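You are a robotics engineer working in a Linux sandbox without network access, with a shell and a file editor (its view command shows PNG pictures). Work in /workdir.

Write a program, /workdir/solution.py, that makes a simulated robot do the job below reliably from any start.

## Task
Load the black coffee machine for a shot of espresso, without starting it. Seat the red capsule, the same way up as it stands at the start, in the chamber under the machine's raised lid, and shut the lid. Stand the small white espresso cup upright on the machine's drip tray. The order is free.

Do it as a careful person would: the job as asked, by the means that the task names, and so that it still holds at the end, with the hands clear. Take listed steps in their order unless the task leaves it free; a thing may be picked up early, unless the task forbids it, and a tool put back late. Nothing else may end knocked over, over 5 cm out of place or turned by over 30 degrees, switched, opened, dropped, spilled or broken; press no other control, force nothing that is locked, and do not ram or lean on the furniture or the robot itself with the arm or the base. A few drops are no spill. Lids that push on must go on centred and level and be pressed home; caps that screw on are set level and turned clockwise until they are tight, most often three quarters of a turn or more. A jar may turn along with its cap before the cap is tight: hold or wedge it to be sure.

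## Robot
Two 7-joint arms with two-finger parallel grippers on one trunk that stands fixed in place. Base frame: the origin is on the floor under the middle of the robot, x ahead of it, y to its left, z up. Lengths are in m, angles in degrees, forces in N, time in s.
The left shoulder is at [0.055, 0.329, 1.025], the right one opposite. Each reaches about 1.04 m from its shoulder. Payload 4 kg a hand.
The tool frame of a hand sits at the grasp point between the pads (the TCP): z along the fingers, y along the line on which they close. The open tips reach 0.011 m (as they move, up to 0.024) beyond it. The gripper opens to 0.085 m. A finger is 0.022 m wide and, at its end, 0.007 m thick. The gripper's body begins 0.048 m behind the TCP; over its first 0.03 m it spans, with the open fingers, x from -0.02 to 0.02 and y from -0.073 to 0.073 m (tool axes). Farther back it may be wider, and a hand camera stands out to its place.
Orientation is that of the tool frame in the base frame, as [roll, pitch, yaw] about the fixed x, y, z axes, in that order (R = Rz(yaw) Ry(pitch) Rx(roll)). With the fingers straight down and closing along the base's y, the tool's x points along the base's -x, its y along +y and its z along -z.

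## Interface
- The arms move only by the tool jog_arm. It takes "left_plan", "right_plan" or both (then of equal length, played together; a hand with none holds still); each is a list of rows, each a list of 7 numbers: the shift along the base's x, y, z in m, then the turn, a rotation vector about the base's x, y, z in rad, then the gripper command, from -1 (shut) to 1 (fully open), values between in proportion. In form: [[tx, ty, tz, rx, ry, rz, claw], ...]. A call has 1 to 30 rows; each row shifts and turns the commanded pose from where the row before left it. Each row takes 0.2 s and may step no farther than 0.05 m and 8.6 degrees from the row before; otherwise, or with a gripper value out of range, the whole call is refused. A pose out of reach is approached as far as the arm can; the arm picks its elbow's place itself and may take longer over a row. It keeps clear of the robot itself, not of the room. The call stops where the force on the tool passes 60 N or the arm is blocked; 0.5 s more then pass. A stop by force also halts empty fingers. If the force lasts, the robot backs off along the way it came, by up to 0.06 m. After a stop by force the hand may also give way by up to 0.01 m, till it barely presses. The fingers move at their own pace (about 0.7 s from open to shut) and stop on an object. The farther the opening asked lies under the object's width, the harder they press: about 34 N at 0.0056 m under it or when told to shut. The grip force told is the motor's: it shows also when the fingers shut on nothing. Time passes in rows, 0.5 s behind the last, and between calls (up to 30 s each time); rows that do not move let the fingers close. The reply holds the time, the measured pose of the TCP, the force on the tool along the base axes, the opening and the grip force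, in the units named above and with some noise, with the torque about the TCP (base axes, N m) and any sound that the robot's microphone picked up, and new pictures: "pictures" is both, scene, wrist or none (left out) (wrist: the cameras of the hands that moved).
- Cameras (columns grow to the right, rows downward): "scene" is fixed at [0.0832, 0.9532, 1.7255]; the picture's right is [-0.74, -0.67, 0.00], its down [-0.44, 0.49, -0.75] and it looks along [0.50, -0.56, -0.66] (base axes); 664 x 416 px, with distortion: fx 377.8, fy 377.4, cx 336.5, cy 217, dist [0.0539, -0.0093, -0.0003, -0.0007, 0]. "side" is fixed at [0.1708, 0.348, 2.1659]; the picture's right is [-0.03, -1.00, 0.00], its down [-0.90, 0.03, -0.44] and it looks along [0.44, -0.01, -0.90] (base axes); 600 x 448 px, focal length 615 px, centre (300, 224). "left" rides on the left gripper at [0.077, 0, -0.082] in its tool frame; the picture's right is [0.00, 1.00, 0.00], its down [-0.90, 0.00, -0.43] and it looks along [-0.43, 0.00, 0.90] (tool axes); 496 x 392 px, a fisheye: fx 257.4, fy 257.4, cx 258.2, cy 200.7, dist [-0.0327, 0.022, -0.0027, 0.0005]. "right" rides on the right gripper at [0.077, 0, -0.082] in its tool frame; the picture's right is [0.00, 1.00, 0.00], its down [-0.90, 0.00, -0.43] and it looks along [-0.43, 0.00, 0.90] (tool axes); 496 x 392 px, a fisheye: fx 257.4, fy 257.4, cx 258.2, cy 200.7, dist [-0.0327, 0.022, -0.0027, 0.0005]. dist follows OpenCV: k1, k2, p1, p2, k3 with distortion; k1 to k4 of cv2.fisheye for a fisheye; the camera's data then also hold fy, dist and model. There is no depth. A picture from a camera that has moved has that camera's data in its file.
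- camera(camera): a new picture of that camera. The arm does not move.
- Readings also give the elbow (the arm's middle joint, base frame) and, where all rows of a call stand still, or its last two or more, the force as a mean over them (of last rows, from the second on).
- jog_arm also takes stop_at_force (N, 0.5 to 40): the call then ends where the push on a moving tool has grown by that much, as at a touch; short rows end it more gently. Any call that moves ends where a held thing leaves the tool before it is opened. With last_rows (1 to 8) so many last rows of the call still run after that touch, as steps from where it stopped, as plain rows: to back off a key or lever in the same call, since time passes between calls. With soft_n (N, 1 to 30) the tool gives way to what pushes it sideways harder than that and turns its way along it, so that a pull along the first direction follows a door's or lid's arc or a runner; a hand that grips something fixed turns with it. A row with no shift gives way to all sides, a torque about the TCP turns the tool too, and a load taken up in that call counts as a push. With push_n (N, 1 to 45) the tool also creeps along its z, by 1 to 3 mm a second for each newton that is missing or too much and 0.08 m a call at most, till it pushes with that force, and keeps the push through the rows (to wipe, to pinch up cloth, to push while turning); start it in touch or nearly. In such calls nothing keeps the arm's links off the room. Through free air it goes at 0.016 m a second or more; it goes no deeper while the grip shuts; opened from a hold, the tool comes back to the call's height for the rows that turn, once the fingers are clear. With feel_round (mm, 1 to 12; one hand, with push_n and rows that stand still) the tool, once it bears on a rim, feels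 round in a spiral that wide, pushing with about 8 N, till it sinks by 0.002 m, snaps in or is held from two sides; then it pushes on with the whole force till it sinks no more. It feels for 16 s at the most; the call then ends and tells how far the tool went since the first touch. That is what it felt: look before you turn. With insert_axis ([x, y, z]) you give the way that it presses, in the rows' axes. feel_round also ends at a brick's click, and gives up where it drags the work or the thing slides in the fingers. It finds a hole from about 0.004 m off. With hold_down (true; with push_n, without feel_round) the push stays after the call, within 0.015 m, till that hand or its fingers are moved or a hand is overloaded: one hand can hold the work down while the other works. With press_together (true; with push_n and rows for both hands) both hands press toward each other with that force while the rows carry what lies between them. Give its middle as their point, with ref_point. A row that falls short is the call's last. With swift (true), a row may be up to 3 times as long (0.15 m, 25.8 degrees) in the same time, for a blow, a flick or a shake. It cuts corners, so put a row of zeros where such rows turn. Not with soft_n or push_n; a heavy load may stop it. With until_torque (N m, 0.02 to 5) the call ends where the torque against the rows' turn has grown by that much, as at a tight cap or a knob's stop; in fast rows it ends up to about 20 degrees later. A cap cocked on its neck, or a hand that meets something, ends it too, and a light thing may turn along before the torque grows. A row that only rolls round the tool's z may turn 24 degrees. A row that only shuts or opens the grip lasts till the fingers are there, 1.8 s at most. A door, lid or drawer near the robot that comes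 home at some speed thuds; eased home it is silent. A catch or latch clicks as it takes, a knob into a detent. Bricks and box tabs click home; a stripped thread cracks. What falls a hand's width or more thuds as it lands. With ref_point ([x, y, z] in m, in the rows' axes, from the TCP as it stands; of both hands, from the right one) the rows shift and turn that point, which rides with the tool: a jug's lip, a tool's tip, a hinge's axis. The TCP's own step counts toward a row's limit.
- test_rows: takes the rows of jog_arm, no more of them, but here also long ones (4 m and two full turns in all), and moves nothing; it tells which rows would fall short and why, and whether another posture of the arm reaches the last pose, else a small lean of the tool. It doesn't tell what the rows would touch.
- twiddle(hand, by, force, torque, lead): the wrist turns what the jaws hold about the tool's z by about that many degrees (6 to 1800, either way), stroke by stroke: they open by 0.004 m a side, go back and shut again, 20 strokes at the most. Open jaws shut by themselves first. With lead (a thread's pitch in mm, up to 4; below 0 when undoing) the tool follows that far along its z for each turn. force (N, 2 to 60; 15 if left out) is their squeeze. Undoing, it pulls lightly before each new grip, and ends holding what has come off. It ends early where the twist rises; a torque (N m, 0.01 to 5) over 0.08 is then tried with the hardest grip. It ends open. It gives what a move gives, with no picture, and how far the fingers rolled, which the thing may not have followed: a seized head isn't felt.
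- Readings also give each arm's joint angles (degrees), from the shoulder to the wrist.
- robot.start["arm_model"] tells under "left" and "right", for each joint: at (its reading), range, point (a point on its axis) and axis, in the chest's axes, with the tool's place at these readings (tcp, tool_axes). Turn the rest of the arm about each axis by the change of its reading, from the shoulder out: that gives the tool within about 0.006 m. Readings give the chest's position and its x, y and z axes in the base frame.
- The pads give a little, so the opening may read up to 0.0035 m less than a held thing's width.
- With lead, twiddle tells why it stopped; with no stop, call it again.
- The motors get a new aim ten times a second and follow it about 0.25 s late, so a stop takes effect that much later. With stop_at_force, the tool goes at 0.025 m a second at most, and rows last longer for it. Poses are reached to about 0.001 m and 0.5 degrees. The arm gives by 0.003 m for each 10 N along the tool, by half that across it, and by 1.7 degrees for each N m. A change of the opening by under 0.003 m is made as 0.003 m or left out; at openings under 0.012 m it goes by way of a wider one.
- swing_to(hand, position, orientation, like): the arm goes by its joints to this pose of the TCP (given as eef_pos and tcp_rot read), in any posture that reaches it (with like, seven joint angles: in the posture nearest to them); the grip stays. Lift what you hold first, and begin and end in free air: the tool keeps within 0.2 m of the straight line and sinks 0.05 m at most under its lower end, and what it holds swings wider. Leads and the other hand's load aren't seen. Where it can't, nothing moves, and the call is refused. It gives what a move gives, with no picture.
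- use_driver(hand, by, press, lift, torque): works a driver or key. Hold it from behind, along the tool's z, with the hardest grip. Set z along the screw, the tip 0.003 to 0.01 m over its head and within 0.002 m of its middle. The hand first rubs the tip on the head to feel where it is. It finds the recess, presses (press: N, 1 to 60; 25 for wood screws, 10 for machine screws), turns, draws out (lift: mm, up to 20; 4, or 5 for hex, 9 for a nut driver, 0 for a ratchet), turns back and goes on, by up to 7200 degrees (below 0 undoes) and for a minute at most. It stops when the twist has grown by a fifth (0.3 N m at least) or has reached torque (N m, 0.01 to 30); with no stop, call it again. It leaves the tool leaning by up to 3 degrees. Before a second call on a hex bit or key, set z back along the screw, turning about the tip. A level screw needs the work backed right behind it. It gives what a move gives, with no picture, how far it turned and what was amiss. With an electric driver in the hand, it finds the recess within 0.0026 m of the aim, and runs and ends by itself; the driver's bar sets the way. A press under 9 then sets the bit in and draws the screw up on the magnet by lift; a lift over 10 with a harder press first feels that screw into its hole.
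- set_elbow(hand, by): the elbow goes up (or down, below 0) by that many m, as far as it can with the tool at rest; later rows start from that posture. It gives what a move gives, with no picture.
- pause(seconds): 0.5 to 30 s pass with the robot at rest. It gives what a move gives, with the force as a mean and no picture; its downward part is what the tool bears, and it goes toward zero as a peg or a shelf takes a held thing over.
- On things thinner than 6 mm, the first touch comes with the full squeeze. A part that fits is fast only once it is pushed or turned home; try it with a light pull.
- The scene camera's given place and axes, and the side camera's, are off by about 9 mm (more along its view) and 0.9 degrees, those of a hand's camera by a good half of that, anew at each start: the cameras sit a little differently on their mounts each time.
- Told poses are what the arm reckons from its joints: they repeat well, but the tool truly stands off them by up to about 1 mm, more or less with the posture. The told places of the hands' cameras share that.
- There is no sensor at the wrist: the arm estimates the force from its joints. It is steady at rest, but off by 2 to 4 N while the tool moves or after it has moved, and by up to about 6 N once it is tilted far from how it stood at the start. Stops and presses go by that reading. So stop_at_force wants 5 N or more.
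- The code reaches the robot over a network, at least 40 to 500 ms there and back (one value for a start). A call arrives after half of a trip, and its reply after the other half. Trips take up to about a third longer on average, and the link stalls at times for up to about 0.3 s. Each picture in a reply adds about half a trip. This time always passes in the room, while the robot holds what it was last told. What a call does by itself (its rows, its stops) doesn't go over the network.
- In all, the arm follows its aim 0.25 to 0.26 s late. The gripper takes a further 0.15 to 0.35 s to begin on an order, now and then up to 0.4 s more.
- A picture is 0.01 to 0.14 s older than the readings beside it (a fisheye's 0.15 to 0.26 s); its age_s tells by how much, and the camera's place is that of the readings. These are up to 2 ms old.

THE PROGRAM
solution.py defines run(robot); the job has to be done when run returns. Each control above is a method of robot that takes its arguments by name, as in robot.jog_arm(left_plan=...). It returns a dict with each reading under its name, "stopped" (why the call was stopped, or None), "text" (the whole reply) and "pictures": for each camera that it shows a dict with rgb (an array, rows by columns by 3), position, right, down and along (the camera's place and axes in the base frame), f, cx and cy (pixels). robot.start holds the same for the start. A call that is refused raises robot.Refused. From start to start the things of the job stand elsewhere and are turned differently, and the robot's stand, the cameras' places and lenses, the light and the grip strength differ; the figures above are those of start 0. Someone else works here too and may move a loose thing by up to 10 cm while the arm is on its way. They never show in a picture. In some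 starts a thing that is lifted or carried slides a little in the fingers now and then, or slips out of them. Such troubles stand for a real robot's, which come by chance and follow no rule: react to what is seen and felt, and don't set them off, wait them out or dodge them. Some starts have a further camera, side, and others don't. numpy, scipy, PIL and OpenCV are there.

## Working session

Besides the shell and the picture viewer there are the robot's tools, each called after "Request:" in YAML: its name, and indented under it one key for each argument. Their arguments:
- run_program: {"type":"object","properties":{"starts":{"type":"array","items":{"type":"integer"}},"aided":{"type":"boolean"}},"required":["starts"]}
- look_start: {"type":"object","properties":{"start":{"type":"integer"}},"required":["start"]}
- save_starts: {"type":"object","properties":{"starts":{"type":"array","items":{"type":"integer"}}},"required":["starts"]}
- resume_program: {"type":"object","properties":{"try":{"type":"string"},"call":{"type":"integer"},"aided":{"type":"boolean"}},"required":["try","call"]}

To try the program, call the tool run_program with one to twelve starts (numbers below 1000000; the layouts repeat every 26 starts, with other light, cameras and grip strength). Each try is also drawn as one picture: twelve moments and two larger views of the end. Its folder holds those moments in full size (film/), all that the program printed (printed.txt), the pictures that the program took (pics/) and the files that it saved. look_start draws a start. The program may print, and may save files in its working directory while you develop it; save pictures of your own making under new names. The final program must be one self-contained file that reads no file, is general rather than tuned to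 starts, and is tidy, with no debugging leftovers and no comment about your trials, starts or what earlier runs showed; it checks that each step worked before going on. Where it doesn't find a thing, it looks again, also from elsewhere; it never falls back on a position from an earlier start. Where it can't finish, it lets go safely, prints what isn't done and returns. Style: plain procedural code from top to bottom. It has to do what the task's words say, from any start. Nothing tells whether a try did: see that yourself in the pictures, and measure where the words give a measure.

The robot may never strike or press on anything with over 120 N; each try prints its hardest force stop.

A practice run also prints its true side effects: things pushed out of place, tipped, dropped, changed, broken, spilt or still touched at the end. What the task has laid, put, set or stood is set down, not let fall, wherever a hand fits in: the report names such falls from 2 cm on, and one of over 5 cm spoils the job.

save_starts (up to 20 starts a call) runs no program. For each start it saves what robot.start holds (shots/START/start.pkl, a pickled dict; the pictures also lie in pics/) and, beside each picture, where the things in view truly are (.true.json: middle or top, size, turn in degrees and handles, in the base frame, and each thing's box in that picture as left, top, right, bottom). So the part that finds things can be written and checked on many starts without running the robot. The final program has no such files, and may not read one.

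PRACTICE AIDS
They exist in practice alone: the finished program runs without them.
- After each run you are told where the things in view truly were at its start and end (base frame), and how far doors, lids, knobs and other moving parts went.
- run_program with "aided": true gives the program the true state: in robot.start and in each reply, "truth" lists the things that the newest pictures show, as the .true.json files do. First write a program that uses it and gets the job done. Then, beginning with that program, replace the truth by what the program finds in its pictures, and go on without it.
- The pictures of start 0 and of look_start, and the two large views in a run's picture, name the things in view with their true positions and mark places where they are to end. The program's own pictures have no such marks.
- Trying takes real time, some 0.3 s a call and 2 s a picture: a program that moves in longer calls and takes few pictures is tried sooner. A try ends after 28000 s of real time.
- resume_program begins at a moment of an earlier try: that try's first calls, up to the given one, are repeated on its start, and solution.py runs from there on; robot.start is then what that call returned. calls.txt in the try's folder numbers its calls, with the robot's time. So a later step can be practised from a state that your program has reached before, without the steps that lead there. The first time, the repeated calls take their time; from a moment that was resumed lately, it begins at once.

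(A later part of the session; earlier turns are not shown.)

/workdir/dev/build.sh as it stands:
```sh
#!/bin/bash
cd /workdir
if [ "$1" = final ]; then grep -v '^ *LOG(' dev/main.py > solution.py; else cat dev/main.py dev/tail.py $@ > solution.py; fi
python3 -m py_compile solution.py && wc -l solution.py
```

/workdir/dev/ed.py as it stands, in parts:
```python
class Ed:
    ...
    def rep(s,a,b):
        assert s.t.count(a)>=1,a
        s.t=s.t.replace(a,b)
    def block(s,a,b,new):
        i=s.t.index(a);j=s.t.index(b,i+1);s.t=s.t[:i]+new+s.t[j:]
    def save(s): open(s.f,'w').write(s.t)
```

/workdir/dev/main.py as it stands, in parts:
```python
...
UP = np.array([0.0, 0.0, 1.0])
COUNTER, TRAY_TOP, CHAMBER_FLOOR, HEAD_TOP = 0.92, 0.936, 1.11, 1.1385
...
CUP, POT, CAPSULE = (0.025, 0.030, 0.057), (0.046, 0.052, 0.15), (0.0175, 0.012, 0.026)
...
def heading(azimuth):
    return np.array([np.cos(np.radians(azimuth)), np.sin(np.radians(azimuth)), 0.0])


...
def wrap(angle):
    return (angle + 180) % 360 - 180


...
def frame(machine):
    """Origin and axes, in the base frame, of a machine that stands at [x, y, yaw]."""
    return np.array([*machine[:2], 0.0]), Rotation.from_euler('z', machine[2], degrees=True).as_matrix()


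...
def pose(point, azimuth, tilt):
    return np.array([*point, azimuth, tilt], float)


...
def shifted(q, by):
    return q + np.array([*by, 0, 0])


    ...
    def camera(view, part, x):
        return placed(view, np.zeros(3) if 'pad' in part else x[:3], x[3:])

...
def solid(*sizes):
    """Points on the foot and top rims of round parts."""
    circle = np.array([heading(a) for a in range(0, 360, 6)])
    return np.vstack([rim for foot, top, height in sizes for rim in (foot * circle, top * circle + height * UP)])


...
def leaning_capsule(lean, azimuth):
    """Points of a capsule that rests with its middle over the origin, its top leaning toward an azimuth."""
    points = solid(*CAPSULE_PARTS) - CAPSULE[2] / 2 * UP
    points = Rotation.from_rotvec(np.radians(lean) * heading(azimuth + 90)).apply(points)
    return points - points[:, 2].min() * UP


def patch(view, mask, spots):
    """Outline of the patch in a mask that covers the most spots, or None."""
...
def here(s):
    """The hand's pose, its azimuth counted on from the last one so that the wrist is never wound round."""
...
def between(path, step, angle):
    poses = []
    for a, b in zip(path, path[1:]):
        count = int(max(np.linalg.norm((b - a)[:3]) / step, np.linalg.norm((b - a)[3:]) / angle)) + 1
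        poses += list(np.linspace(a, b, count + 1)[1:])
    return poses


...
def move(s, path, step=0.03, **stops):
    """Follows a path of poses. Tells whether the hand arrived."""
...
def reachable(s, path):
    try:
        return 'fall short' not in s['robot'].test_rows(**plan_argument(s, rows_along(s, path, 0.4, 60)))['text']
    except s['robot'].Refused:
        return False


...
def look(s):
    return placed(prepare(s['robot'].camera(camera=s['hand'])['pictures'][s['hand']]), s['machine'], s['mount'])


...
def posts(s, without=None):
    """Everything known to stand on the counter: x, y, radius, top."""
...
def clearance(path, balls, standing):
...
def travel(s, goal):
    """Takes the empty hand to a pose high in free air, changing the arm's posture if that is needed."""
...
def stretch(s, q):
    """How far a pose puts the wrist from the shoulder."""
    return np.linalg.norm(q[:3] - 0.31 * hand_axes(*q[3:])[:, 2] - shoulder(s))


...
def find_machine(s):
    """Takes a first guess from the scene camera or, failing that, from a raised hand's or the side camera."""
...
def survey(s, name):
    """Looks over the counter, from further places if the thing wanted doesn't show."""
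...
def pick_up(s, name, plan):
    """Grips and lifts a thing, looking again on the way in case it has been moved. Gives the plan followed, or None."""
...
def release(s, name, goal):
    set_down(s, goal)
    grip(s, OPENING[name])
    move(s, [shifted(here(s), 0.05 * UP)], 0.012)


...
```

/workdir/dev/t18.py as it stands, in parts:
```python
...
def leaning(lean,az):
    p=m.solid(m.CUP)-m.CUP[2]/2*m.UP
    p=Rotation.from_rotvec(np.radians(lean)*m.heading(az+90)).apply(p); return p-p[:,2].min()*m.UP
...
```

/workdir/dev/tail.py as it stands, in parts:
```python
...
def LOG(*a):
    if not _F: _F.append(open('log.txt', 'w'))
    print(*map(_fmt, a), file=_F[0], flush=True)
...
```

```bash
cd /workdir && sed -n 700,1060p dev/main.py
```

```text
    parts = {'cup': [(0.03 * UP, 0.031), (0.028 * UP + 0.045 * heading(thing['azimuth']), 0.023)],
             'capsule': [(0.014 * UP, 0.018)]}[name]
    for cost, grasp, ending, last in options:
        hover = shifted(grasp, 0.05 * UP - 0.02 * np.sin(np.radians(grasp[4])) * heading(grasp[3]))
        load = [[*((thing['place'] + part - grasp[:3]) @ hand_axes(*grasp[3:])), radius] for part, radius in parts]
        balls = np.vstack([hand_balls(SQUEEZE[name] + 0.006), load])
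        room = clearance([grasp, hover], empty, others)
        clear = min(room, clearance(ending[:1], balls, others)) > 0.003
        if clear and max(stretch(s, hover), stretch(s, ending[0])) < 0.725:
            rated.append((cost + awkwardness(s, grasp) + 2000 * max(0, 0.02 - room), grasp, hover, balls, ending, last))
    for _, grasp, hover, balls, ending, last in sorted(rated, key=lambda option: option[0])[:40]:
        lifted = shifted(grasp, 0.04 * UP)
        way, carry = route(here(s), hover, empty, posts(s)), route(lifted, ending[0], balls, others)
        if way and carry and reachable(s, [*way, grasp, lifted, *carry, *ending[1:]]):
            return dict(way=way, hover=hover, grasp=grasp, lifted=lifted, carry=carry + ending[1:-1],
                        goal=ending[-1], last=last, balls=balls)
    return None


def free_spots(s, name):
    """Open places on the counter in front of the machine."""
    spots = lattice([-0.16, -0.21], [0.06, 0.11, -0.18, -0.25], [COUNTER])
    return [p for p in spots if all(np.hypot(p[0] - x, p[1] - y) > radius + 0.07 for x, y, radius, _ in posts(s, name))]


def changed(before, after):
    return (np.linalg.norm(after['place'] - before['place']) > 0.006 or after['lean'] != before['lean']
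            or abs(wrap(after['azimuth'] - before['azimuth'])) > (21 if after['lean'] else 9))


def take_hold(s, name):
    """Shuts on a thing, a little farther if it isn't felt. Opens again if nothing is there."""
    for opening in (SQUEEZE[name], SQUEEZE[name] - 0.004):
        grip(s, opening)
        if holding(s):
            return True
    grip(s, OPENING[name])
    return False


def pick_up(s, name, plan):
    """Grips and lifts a thing, looking again on the way in case it has been moved. Gives the plan followed, or None."""
    grip(s, OPENING[name])
    for _ in range(5):
        job, before = plan(s), s[name]
        LOG('plan', name, before, job and (job['grasp'], job['goal'], job['last']))
        if job is None:
            return None
        seen = move(s, job['way']) and look_for(s, name)
        if not seen:
            s['failed'].append(job['grasp'])
            return None
        s[name] = seen
        if changed(before, seen):
            continue
        job['grasp'] = shifted(job['grasp'], s[name]['place'] - before['place'])
        arrived = move(s, [job['grasp']], 0.005, stop_at_force=9)
        seen = look_for(s, name)
        if arrived and seen and np.linalg.norm(seen['place'] - s[name]['place']) < 0.004 and take_hold(s, name):
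            if move(s, [job['lifted']], 0.01) and holding(s):
                s[name] = None
                return job
            let_go(s, name, job)
            return None
        s['failed'].append(job['grasp'])
        move(s, [job['hover']], 0.012)
        s[name] = seen or look_for(s, name)
        if s[name] is None:
            return None
    return None


def let_go(s, name, job):
    """Stands what is still in the hand back where it was taken from, and opens."""
    if not holding(s):
        print(f'The {name} is not in the hand; looking for it again.')
        return
    s['failed'].append(job['grasp'])
    move(s, route(here(s), job['lifted'], job['balls'], posts(s, name)) or [*job['carry'][::-1], job['lifted']], 0.02)
    release(s, name, job['grasp'])


def release(s, name, goal):
    set_down(s, goal)
    grip(s, OPENING[name])
    move(s, [shifted(here(s), 0.05 * UP)], 0.012)


def bring(s, name, plan, finish):
    """One try at taking a thing to its place, or to a spot from which it can be taken there."""
    job = pick_up(s, name, plan)
    if job is None:
        return False
    if not (move(s, job['carry'], 0.018) and holding(s)):
        let_go(s, name, job)
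    elif job['last']:
        return finish(s, job)
    else:
        release(s, name, job['goal'])
    return False


# ---------------------------------------------------------------- step 2: the capsule

def capsule_grasp(foot, azimuth):
    """The fingertips reach far down the cone, leaving free only the part that is to enter the mouth."""
    return tip_pose(foot + 0.002 * heading(azimuth) + 0.0092 * UP, azimuth, CAPSULE_TILT)


def ways_to_chamber(s):
    """Options for a standing capsule. It is raised to the chamber's height before the machine, or where it stands."""
    place, options = s['capsule']['place'], []
    goal = capsule_grasp((HEAD_TOP - 0.009) * UP, s['front'])
    for cost, x, y in ((0, -0.13, 0.04), (100, min(place[0], -0.13), place[1])):
        ending = [shifted(goal, way) for way in ([x, y, -0.165], [x + 0.01, y, 0.02], [-0.05, 0, 0.023], [0, 0, 0])]
        options += [(cost, capsule_grasp(place, azimuth), ending, True) for azimuth in range(-90, 91, 10)]
    return options


def capsule_holds(lean, towards):
    """Each: its cost, a point up the capsule's axis, its place on the pads, the azimuth, the tilt before and after."""
    edge, tip, face, holds = [-0.011, 0, 0.013], [0, 0, 0.023], [0, 0, 0.015], []
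    if lean == LYING:
        for azimuth in towards + np.array([-360, 0, 360]):
            holds += [(0, 0.008, edge, azimuth, -10, 63), (15, 0.008, edge, azimuth, 5, 66),
                      (30, 0.008, edge, azimuth, 15, 70),
                      (0, 0.009, tip, azimuth + 180, 60, -10), (15, 0.009, tip, azimuth + 180, 66, 6)]
    for azimuth in range(-90, 91, 15):
        if lean == 0:
            holds += [(300, 0.009, tip, azimuth, tilt, tilt) for tilt in (0, 20)]
        elif lean == LYING:
            askew = abs((towards - azimuth + 45) % 90 - 45)
            holds += [(300 + 4 * askew, 0.011, face, azimuth, tilt, tilt) for tilt in (25, 55)]
        else:
            holds += [(0, 0, face, azimuth, *tilts) for tilts in ((60, 8), (8, 63))]
    return holds


def ways_to_counter(s):
    """Options that turn a fallen capsule toward upright, or move one that is hemmed in into the open."""
    place, lean, towards = (s['capsule'][key] for key in ('place', 'lean', 'azimuth'))
    flange = place + leaning_capsule(lean, towards)[:60].mean(0)
    axis = np.cos(np.radians(lean)) * UP + np.sin(np.radians(lean)) * heading(towards)
    options = []
    for spot in free_spots(s, 'capsule'):
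        helps = np.linalg.norm(spot - shoulder(s)) < 0.66 and np.linalg.norm(spot - place) > 0.04
        for cost, along, on_pads, azimuth, tilt, final_tilt in capsule_holds(lean, towards):
            point, turned = flange + along * axis, tilt != final_tilt
            target = spot + (0.018 if turned else point[2] - place[2]) * UP
            grasp = pose(point - hand_axes(azimuth, tilt) @ on_pads, azimuth, tilt)
            goal = pose(target - hand_axes(s['front'], final_tilt) @ on_pads, s['front'], final_tilt)
            if (turned or helps) and abs(azimuth) < (250 if tilt <= 5 else 100):
                options.append((cost, grasp, [shifted(goal, 0.05 * UP), shifted(goal, 0.01 * UP), goal], False))
    return options


def plan_capsule(s):
    direct = s['capsule']['lean'] == 0 and first_workable(s, 'capsule', ways_to_chamber(s))
    return direct or first_workable(s, 'capsule', ways_to_counter(s))


def held_capsule(s, view):
    """The capsule's foot as seen from the TCP, or None if it no longer sits well in the fingers."""
    q = here(s)
    expected = q[:3] - capsule_grasp(np.zeros(3), q[3])[:3]
    foot, agree = fit_round(view, view['redness'], solid(CAPSULE), expected, [0.003, 0.002, 0.008], (12, 4, 3))
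    LOG('held capsule', foot - expected, agree)
    sits_well = agree > 0.3 and (np.abs(foot - expected) < [0.007, 0.007, 0.016]).all()
    return foot - q[:3] if holding(s) and sits_well else None


def lower_into_chamber(s, goal):
    """Centres the capsule over the mouth by sight and lowers it till the fingertips are just over the head."""
    view, spread = look(s), np.r_[0.005, 0.005, 1e-3, np.full(6, 1e-6)]
    fit, agree = fit_edges([(view, 'mouth')], np.r_[s['machine'], s['mount']], spread, 8)
    LOG('mouth', fit[:3] - s['machine'], agree)
    if agree >= 20:
        s['machine'] = fit[:3]
    offset = held_capsule(s, placed(view, s['machine'], s['mount']))
    for nudge in ([0, 0], [0, 0], [0.002, 0], [-0.002, 0], [0, 0.002], [0, -0.002]):
        if offset is None or not move(s, [np.r_[-offset[:2], goal[2] + 0.021, goal[3:]]], 0.01):
            return False
        offset = held_capsule(s, look(s))
        if offset is None:
            return False
        aim = np.r_[nudge - offset[:2], goal[2:]]
        move(s, [shifted(aim, 0.017 * UP), aim], 0.002, stop_at_force=6)
        if here(s)[2] < goal[2] + 0.003:
            return holding(s)
    return False


def seat_capsule(s, job):
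    """From in front of the chamber: puts the capsule in, lets go and checks."""
    before = here(s)
    if not lower_into_chamber(s, job['goal']):
        move(s, [np.r_[here(s)[:2], before[2:]], *job['carry'][:-4:-1]], 0.015)
        let_go(s, 'capsule', job)
        return False
    grip(s, 0.045)
    move(s, [shifted(here(s), 0.015 * UP), shifted(before, -0.02 * heading(before[3]))], 0.012)
    return capsule_seated(look(s))


def capsule_in_chamber(s):
    """Looks into the chamber from two sides."""
    for azimuth in (s['front'] - 15, s['front'] + 10):
        if travel(s, pose(1.19 * UP - 0.1 * heading(azimuth), azimuth, 57)) and capsule_seated(look(s)):
            return True
    return False


def load_capsule(s):
    for _ in range(8):
        if not survey(s, 'capsule'):
            return capsule_in_chamber(s)
        if not plan_capsule(s):
            return False
        if bring(s, 'capsule', plan_capsule, seat_capsule):
            return True
    return False


# ---------------------------------------------------------------- step 3: the cup

def cup_grasp(foot, azimuth, tilt):
    return pose(foot - 0.003 * heading(azimuth) + 0.055 * UP, azimuth, tilt)


def cup_goal(handle):
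    """Under the spout, or as near to it as the handle allows."""
    return np.array([min(-0.01, 0.037 - 0.068 * np.cos(np.radians(handle))), 0, TRAY_TOP])


def cup_on_tray(cup):
    if cup is None:
        return False
    x, y, z = cup['place']
    return z > TRAY_TOP - 0.003 and -0.032 < x < 0.01 and abs(y) < 0.015


def plan_cup(s):
    """The fingers go round the body, the handle before or behind them. A steep grip moves the cup into the open."""
    foot, handle = s['cup']['place'], s['cup']['azimuth']
    options = []
    for twist in (-45, -35, -20, -10, 10, 20, 35, 45, 150, 160, 170, 180, -170, -160, -150):
        azimuth = wrap(handle - twist)
        entry = float(np.clip(np.sign(twist) * 48 - twist, -12, 12)) if abs(twist) < 90 else 0.0
        goal = cup_grasp(cup_goal(entry + twist), entry, CUP_TILT)
        if abs(azimuth) < 100:
            ending = [shifted(goal, [-0.11, 0, 0.015]), goal]
            options.append((60 * (abs(twist) < 30), cup_grasp(foot, azimuth, CUP_TILT), ending, True))
        for spot in free_spots(s, 'cup')[:3] if abs(twist) < 90 and abs(azimuth) < 130 else []:
            goal = cup_grasp(spot, np.sign(twist) * 40 - twist, 25)
            ending = [shifted(goal, 0.04 * UP), shifted(goal, 0.01 * UP), goal]
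            options.append((130, cup_grasp(foot, azimuth, 25), ending, False))
    return first_workable(s, 'cup', options)


def stand_cup(s, job):
    """From in front of the tray: sees how the cup sits in the fingers, stands it on the tray and checks."""
    view, before, azimuth = look(s), here(s), job['goal'][3]
    expected = before[:3] - cup_grasp(np.zeros(3), azimuth, CUP_TILT)[:3]
    foot, agree = fit_round(view, view['blue'], solid(CUP), expected, [0.01, 0.01, 0.01], (16, 6, 3))
    LOG('held cup', foot - expected, agree)
    goal = shifted(job['goal'], expected - foot)
    sits_well = agree > 0.35 and np.linalg.norm(foot - expected) < 0.015
    way_in = [shifted(goal, [-0.09, 0, 0.014]), shifted(goal, 0.012 * UP)]
    if not (sits_well and move(s, way_in, 0.005, stop_at_force=10) and holding(s) and set_down(s, goal)):
        move(s, [before], 0.012)
        let_go(s, 'cup', job)
        return False
    grip(s, 0.078)
    move(s, [shifted(here(s), 0.012 * UP - 0.03 * heading(azimuth)), shifted(before, 0.03 * UP)], 0.012)
    s['cup'] = find_cup(look(s))
    return cup_on_tray(s['cup'])


def place_cup(s):
    for _ in range(5):
        if not survey(s, 'cup'):
            return False
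        if cup_on_tray(s['cup']) or bring(s, 'cup', plan_cup, stand_cup):
            return True
    return False


# ---------------------------------------------------------------- step 4: the lid

def lid_pose(s, angle):
    """The shut fingertips on the tab of the lid at an angle. High up, the hand lies flatter to clear the cupboard."""
    tab = HINGE + 0.109 * np.array([-np.cos(np.radians(angle)), 0, np.sin(np.radians(angle))])
    return tip_pose(tab, s['front'], np.interp(angle, [10, 60], [48, 66]))


def feel_lid(s):
    """Touches the tab from above. Gives how far it stands over its height when latched."""
    latched = shifted(lid_pose(s, 0), (SHUT_TAB_TOP - HINGE[2]) * UP)
    move(s, [shifted(latched, 0.014 * UP)], 0.005, stop_at_force=12)
    move(s, [shifted(latched, -0.015 * UP)], 0.002, stop_at_force=8)
    LOG('lid', here(s)[2] - latched[2], s['click'])
    return here(s)[2] - latched[2]


def press_lid(s):
    """Presses ever harder till the catch clicks, then takes the whole push back."""
    pushes = 0
    while pushes < 18 and not s['click'] and s['reading'][s['hand'] + '_ft_force'][2] < 51:
        pushes += 1
        if not jog(s, [[0, 0, -0.002, 0, 0, 0]] * 2 + [np.zeros(6)] * 2):
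            pushes = 0
            break
    jog(s, [[0, 0, 0.004, 0, 0, 0]] * (pushes + 3) + [np.zeros(6)])


def shut_lid(s):
    grip(s, 0)
    above = [tip_pose([x, 0, 1.275], s['front'], 66) for x in (-0.07, 0.034)]
    arc = [lid_pose(s, angle) for angle in range(75, 9, -5)]
    if not (move(s, above[:1], 0.02) and move(s, above[1:], 0.015)):
        return False
    s['click'] = False
    move(s, arc, 0.007)
    height = resting = feel_lid(s)
    for _ in range(3):
        if height > 0.012 or (s['click'] and height < max(0.002, resting - 0.003)):
            break
        clicked, s['click'] = s['click'], False
        press_lid(s)
        s['click'] |= clicked
        height = feel_lid(s)
    move(s, [shifted(here(s), 0.03 * UP), pose([-0.15, 0, 1.21], s['front'], 48)], 0.015)
    return height < (max(0.0035, resting - 0.003) if s['click'] else 0.002)


# ---------------------------------------------------------------- the job

def run(robot):
    wrists = {hand: robot.start['arm_model'][hand] for hand in ('left', 'right')}
    s = dict(robot=robot, reading=robot.start, hand=None, opening=OPENING['cup'], click=False, lost=False,
             failed=[], neighbours=[], cup=None, capsule=None,
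             azimuth={hand: 180 * np.sign(arm['at'][6] * arm['axis'][6][2]) for hand, arm in wrists.items()})
    if not find_machine(s):
        print('Not done: the coffee machine was not found, and nothing was moved.')
        return
    seated = load_capsule(s)
    place_cup(s)
    seated = seated or load_capsule(s)  # The cup may have been in the way.
    shut = seated and shut_lid(s)
    stood = place_cup(s)  # A last look, with the hand drawn back.
    steps = {'the cup is not on the tray': stood, 'the capsule is not seated': seated, 'the lid is not shut': shut}
    undone = [text for text, done in steps.items() if not done]
    print('Not done: ' + '; '.join(undone) + '.' if undone else 'Done: cup on the tray, capsule seated, lid shut.')
```

```bash
cd /workdir && cat dev/tail.py; echo ------; cat dev/x5.py; echo ------; cat dev/t18.py; echo -----; cat dev/d.sh; cat dev/ed.py; ls; ls dev; ls runs 2>/dev/null | tail -20
```

```text
# ---- development logging
import pickle
np.set_printoptions(suppress=True, linewidth=250)
_F = []
def _fmt(x):
    if isinstance(x, np.ndarray): return str(np.round(x, 4).tolist()).replace(' ', '')
    if isinstance(x, (float, np.floating)): return str(round(float(x), 4))
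    if isinstance(x, dict): return '{' + ' '.join(f'{k}={_fmt(v)}' for k, v in x.items()) + '}'
    if isinstance(x, (list, tuple)): return '(' + ' '.join(map(_fmt, x)) + ')'
    return str(x)
def LOG(*a):
    if not _F: _F.append(open('log.txt', 'w'))
    print(*map(_fmt, a), file=_F[0], flush=True)
_move, _grip, _look, _reach = move, grip, look, reachable
_pics = []
def move(s, path, *a, **k):
    ok = _move(s, path, *a, **k); r = s['reading']; h = s['hand']
    LOG('  move', ok, np.round(path[-1], 3), 'err', np.round((here(s) - path[-1]) * [1e3, 1e3, 1e3, 1, 1], 1), str(r['stopped'] or '')[15:70], np.array(r[h + '_joint angles']).astype(int), r[h + '_ft_force'], r[h + '_finger_gap'], r['time_s'], r.get('heard') or '')
    return ok
def grip(s, o):
    _grip(s, o); r = s['reading']; LOG('  grip', o, r[s['hand'] + '_finger_gap'], r[s['hand'] + '_finger_force'], r.get('heard') or '')
def reachable(s, path):
    ok = _reach(s, path)
    if not ok: LOG('  unreachable', path[-1])
    return ok
def look(s):
    import sys
    r = s['robot'].camera(camera=s['hand']); pic = r['pictures'][s['hand']]
    o, M = frame(s['machine']); out = []
    for t in r.get('truth', []):
        if t['name'] in ('coffee capsule', 'espresso cup', 'capsule chamber'):
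            p = M.T @ (np.array(t.get('centre', t.get('top'))) - o)
            if t['name'] == 'espresso cup': p = p - .0195 * heading(t['yaw'] - s['machine'][2]) - [0, 0, .029]
            if t['name'] == 'coffee capsule':
                p = p - [0, 0, .013]
                if np.linalg.norm(p[:2] - [-.176, -.06]) < .01: continue
            out.append((t['name'].split()[1], p, round(wrap(t['yaw'] - s['machine'][2])), t.get('tilt')))
    tag = sys._getframe(1).f_code.co_name
    LOG('  look', len(_pics), tag, *out)
    _pics.append(dict(tag=tag, pic=pic, machine=s['machine'], mount=s['mount'], truth=out, here=here(s), hand=s['hand'], reading={k: v for k, v in s['reading'].items() if k not in ('pictures', 'truth')}))
    return placed(prepare(pic), s['machine'], s['mount'])
_run = run
def run(robot):
    try: _run(robot)
    finally: pickle.dump(_pics, open('pics.pkl', 'wb'))
------


def red_truth(s):
    o, M = frame(s['machine'])
    for t in s['robot'].camera(camera=s['hand'])['truth']:
        if t['name'] == 'coffee capsule':
            p = M.T @ (np.array(t['centre']) - o)
            if np.linalg.norm(p[:2] - [-.176, -.06]) > .01: return np.round(p, 3), t['tilt']


def run(robot):
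    """Lays the capsule on its side at random places, gently, then lets the program recover."""
    rng = np.random.default_rng(int(robot.start['left_eef_pos'][0] * 1e4 + robot.start['pictures']['scene']['rgb'].sum()))
    s = dict(robot=robot, reading=robot.start, hand=None, opening=0.085, click=False, lost=False, neighbours=[], cup=None, capsule=None, failed=[],
             azimuth={hand: 180 * np.sign(arm['at'][6] * arm['axis'][6][2]) for hand, arm in robot.start['arm_model'].items()})
    try:
        find_machine(s)
        fails, cupped = 0, False
        for k in range(18):
            if not survey(s, 'capsule'): LOG('DROP gone', red_truth(s)); return
            LOG('DROP seen', s['capsule'], red_truth(s))
            if not plan_capsule(s):
                LOG('DROP no plan', s['capsule'], cupped)
                if cupped: return
                cupped = True; LOG('DROP cup', place_cup(s)); continue
            job = pick_up(s, 'capsule', plan_capsule)
            if job is None:
                fails += 1; LOG('DROP pick failed')
                if fails > 3: return
            elif job['last']:
                for _ in range(300):
                    q = np.r_[rng.uniform(-.21, -.09), rng.uniform(-.02, .11) if rng.random() < .7 else rng.uniform(-.25, -.15), 0.96, s['front'] + rng.uniform(-170, 170), rng.choice([-15, -8])]
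                    path = [shifted(here(s), .03 * UP), shifted(q, .05 * UP), shifted(q, .005 * UP)]
                    if stretch(s, path[1]) < .715 and clearance(between(path, .02, 10), job['balls'], posts(s, 'capsule')) > .003 and reachable(s, path): break
                else: LOG('DROP nowhere'); return
                move(s, path, .02); release(s, 'capsule', q)
                LOG('DROP from', here(s), '->', red_truth(s), round(q[3]))
            else:
                ok = move(s, job['carry'], .018)
                if ok and holding(s): release(s, 'capsule', job['goal'])
                else: let_go(s, 'capsule', job)
                LOG('DROP stood', ok, red_truth(s))
    finally: pickle.dump(_pics, open('pics.pkl', 'wb'))
------
import pickle, numpy as np, glob, types, json, cv2, time
from scipy.spatial.transform import Rotation
m=types.ModuleType('m'); m.LOG=lambda *a:None; exec(open('main.py').read(), m.__dict__)
def load(f,machine):
    d=json.load(open(f[:-4]+'.json')); d={k:(np.array(v) if isinstance(v,list) else v) for k,v in d.items()}
    d['rgb']=cv2.imread(f)[...,::-1]
    return d
def leaning(lean,az):
    p=m.solid(m.CUP)-m.CUP[2]/2*m.UP
    p=Rotation.from_rotvec(np.radians(lean)*m.heading(az+90)).apply(p); return p-p[:,2].min()*m.UP
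ims=[]
for n in ('078','082','088','120','125','131','137','147'):
    f=f'../runs/034_start221/pics/{n}_right.png'; d=load(f,None)
    if n=='078': print({k:v for k,v in d.items() if k!='rgb'})
    v=m.placed(m.prepare(d),[.849,-.312,-45],np.zeros(6))
    spots=m.standing_spots(.003); g=spots[m.round_score(v,'white',m.CUP,spots).argmax()]
    foot,ag=m.fit_round(v,v['blue'],m.solid(m.CUP),g,[.01,.01,1e-5])
    t=time.time(); R=[(*m.fit_round(v,v['blue'],leaning(85,a),foot,[.01,.01,1e-5])[::-1],a) for a in range(-180,180,10)]; t=time.time()-t
    R.sort(key=lambda r:-r[0]); print(n,foot.round(3),round(ag,2),[(round(r[0],2),r[2]) for r in R[:6]],R[0][1].round(3),round(t,2))
    im=cv2.resize(d['rgb'].copy(),None,fx=3,fy=3); h=m.hull(v,leaning(85,R[0][2])+R[0][1]); cv2.polylines(im,[((h+.5)*3).astype(np.int32)],True,(255,0,0),1)
    c=(h.mean((0,1))*3).astype(int); im=np.pad(im,((170,170),(170,170),(0,0))); ims.append(im[c[1]:c[1]+340,c[0]:c[0]+340])
cv2.imwrite('z.png',np.vstack([np.hstack(ims[:4]),np.hstack(ims[4:])])[...,::-1])
-----
cd /workdir; for r in $(ls runs | tail -$1); do echo $r; grep '^DROP\|unreach\|^plan\|move False' runs/$r/log.txt | grep -v 'True)$\|DROP seen\|changed by' | sed -E 's/(\.[0-9]{3})[0-9]/\1/g; s/place=|lean=|azimuth=//g; s/from \[.*\] ->/->/' | cut -c1-135| uniq -c -w 13 | cut -c5- ; done
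class Ed:
    def __init__(s,f='/workdir/dev/main.py'): s.f=f; s.t=open(f).read()
    def rep(s,a,b):
        assert s.t.count(a)>=1,a
        s.t=s.t.replace(a,b)
    def block(s,a,b,new):
        i=s.t.index(a);j=s.t.index(b,i+1);s.t=s.t[:i]+new+s.t[j:]
    def save(s): open(s.f,'w').write(s.t)
__pycache__
dev
pics
runs
shots
solution.py
start0
aided.py
ba.py
build.sh
c4.pkl
d.sh
data.py
ed.py
final_v034.py
fits.pkl
guesses.pkl
hand.py
hand2.py
l.sh
lg.sh
lib.py
m0.png
m1.png
m2.png
main.py
main_v022.py
main_v027.py
main_v034.py
mk.py
mont.py
s0.png
s1.png
s2.png
summ.py
summ2.py
t1.py
t10.py
t11.py
t12.py
t13.py
t14.py
t15.py
t16.py
t17.py
t18.py
t2.py
t3.py
t4.py
t5.py
t6.py
t7.py
t8.py
t9.py
tail.py
v.py
wire.py
x1.py
x2.py
x3.py
x4.py
x5.py
x6.py
z.png
z2.py
zoom.py
029_start212
029_start213
029_start214
029_start215
029_start216
029_start217
029_start218
029_start219
033_start36
033_start524
033_start550
034_start220
034_start221
034_start222
034_start223
034_start224
034_start225
034_start226
034_start550
035_start221
```

```bash
cd /workdir/dev && cat > /tmp/e1.py <<'EOF'
from ed import Ed
e=Ed()
e.rep("""CAPSULE_PARTS = [(0.018, 0.011, 0.026), (0.018, 0.0143, 0.019)]
LYING = 100
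""","""PARTS = {'cup': [CUP], 'capsule': [(0.018, 0.011, 0.026), (0.018, 0.0143, 0.019)]}
LYING = {'cup': 85, 'capsule': 100}  # How far the axis leans when the thing lies on its side.
""")
e.block("def leaning_capsule(lean, azimuth):","def patch(","")
e.rep("""def hull(view, points):""",'''def leaning(name, lean, azimuth):
    """Points of a thing that rests with its middle over the origin, its top leaning toward an azimuth."""
    points = solid(*PARTS[name]) - PARTS[name][0][2] / 2 * UP
    points = Rotation.from_rotvec(np.radians(lean) * heading(azimuth + 90)).apply(points)
    return points - points[:, 2].min() * UP


def hull(view, points):''')
e.rep("[(LYING, a) for a in range(-180, 180, 10)]","[(LYING['capsule'], a) for a in range(-180, 180, 10)]")
e.rep("leaning_capsule(lean, azimuth), near","leaning('capsule', lean, azimuth), near")
e.rep("if lean == LYING:","if lean == LYING['capsule']:")
e.rep("leaning_capsule(lean, towards)","leaning('capsule', lean, towards)")
e.rep("shifted(grasp, 0.04 * UP)","shifted(grasp, 0.043 * UP)")
e.save()
EOF
PYTHONPATH=. python3 /tmp/e1.py
cat > x7.py <<'EOF'


def cup_truth(s):
    o, M = frame(s['machine'])
    for t in s['robot'].camera(camera=s['hand'])['truth']:
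        if t['name'] == 'espresso cup':
            return np.round(M.T @ (np.array(t['centre']) - o), 3), t['tilt'], round(wrap(t['yaw'] - s['machine'][2]))


def lay(s, job, rng):
    for _ in range(400):
        q = np.r_[rng.uniform(-.19, -.12), rng.uniform(.02, .09) if rng.random() < .7 else rng.uniform(-.25, -.18), COUNTER + .033, s['front'] + rng.uniform(-170, 170), -19]
        path = [shifted(here(s), .05 * UP), shifted(q, .07 * UP), shifted(q, .03 * UP)]
        if stretch(s, path[1]) < .715 and clearance(between(path, .02, 10), job['balls'], posts(s, 'cup')) > .003 and reachable(s, path): break
    else: LOG('DROP nowhere'); return None
    move(s, path, .02); release(s, 'cup', q)
    LOG('DROP laid', round(wrap(q[3])), cup_truth(s))
    return q


def run(robot):
    """Lays the cup on its side and looks at it from many sides."""
    rng = np.random.default_rng(int(robot.start['left_eef_pos'][0] * 1e4 + robot.start['pictures']['scene']['rgb'].sum()))
    s = dict(robot=robot, reading=robot.start, hand=None, opening=0.085, click=False, lost=False, neighbours=[], cup=None, capsule=None, failed=[],
             azimuth={hand: 180 * np.sign(arm['at'][6] * arm['axis'][6][2]) for hand, arm in robot.start['arm_model'].items()})
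    try:
        find_machine(s)
        for k in range(3):
            survey(s, 'cup')
            job = pick_up(s, 'cup', plan_cup)
            if job is None: continue
            if not job['last']:
                move(s, job['carry'], .018); release(s, 'cup', job['goal']); continue
            q = lay(s, job, rng)
            if q is None: return
            c = cup_truth(s)[0]
            def lying(): look(s)
            for az, tilt, back in ((q[3], -10, .0), (s['front'], 20, 0), (s['front'] + 30, 63, .02), (s['front'] - 30, 63, .02)):
                if travel(s, pose([*(c - back * heading(az))[:2], COUNTER + .1], az, tilt)): lying()
            for x, y, turn, tilt in (-.36, -.06, 0, 45), (-.33, .14, 0, 35), (-.33, -.24, 0, 35):
                if travel(s, pose([x, y, 1.21], s['front'] + turn, tilt)): lying()
            return
    finally: pickle.dump(_pics, open('pics.pkl', 'wb'))
EOF
cd .. && bash dev/build.sh dev/x7.py
```

```text
1142 solution.py
```

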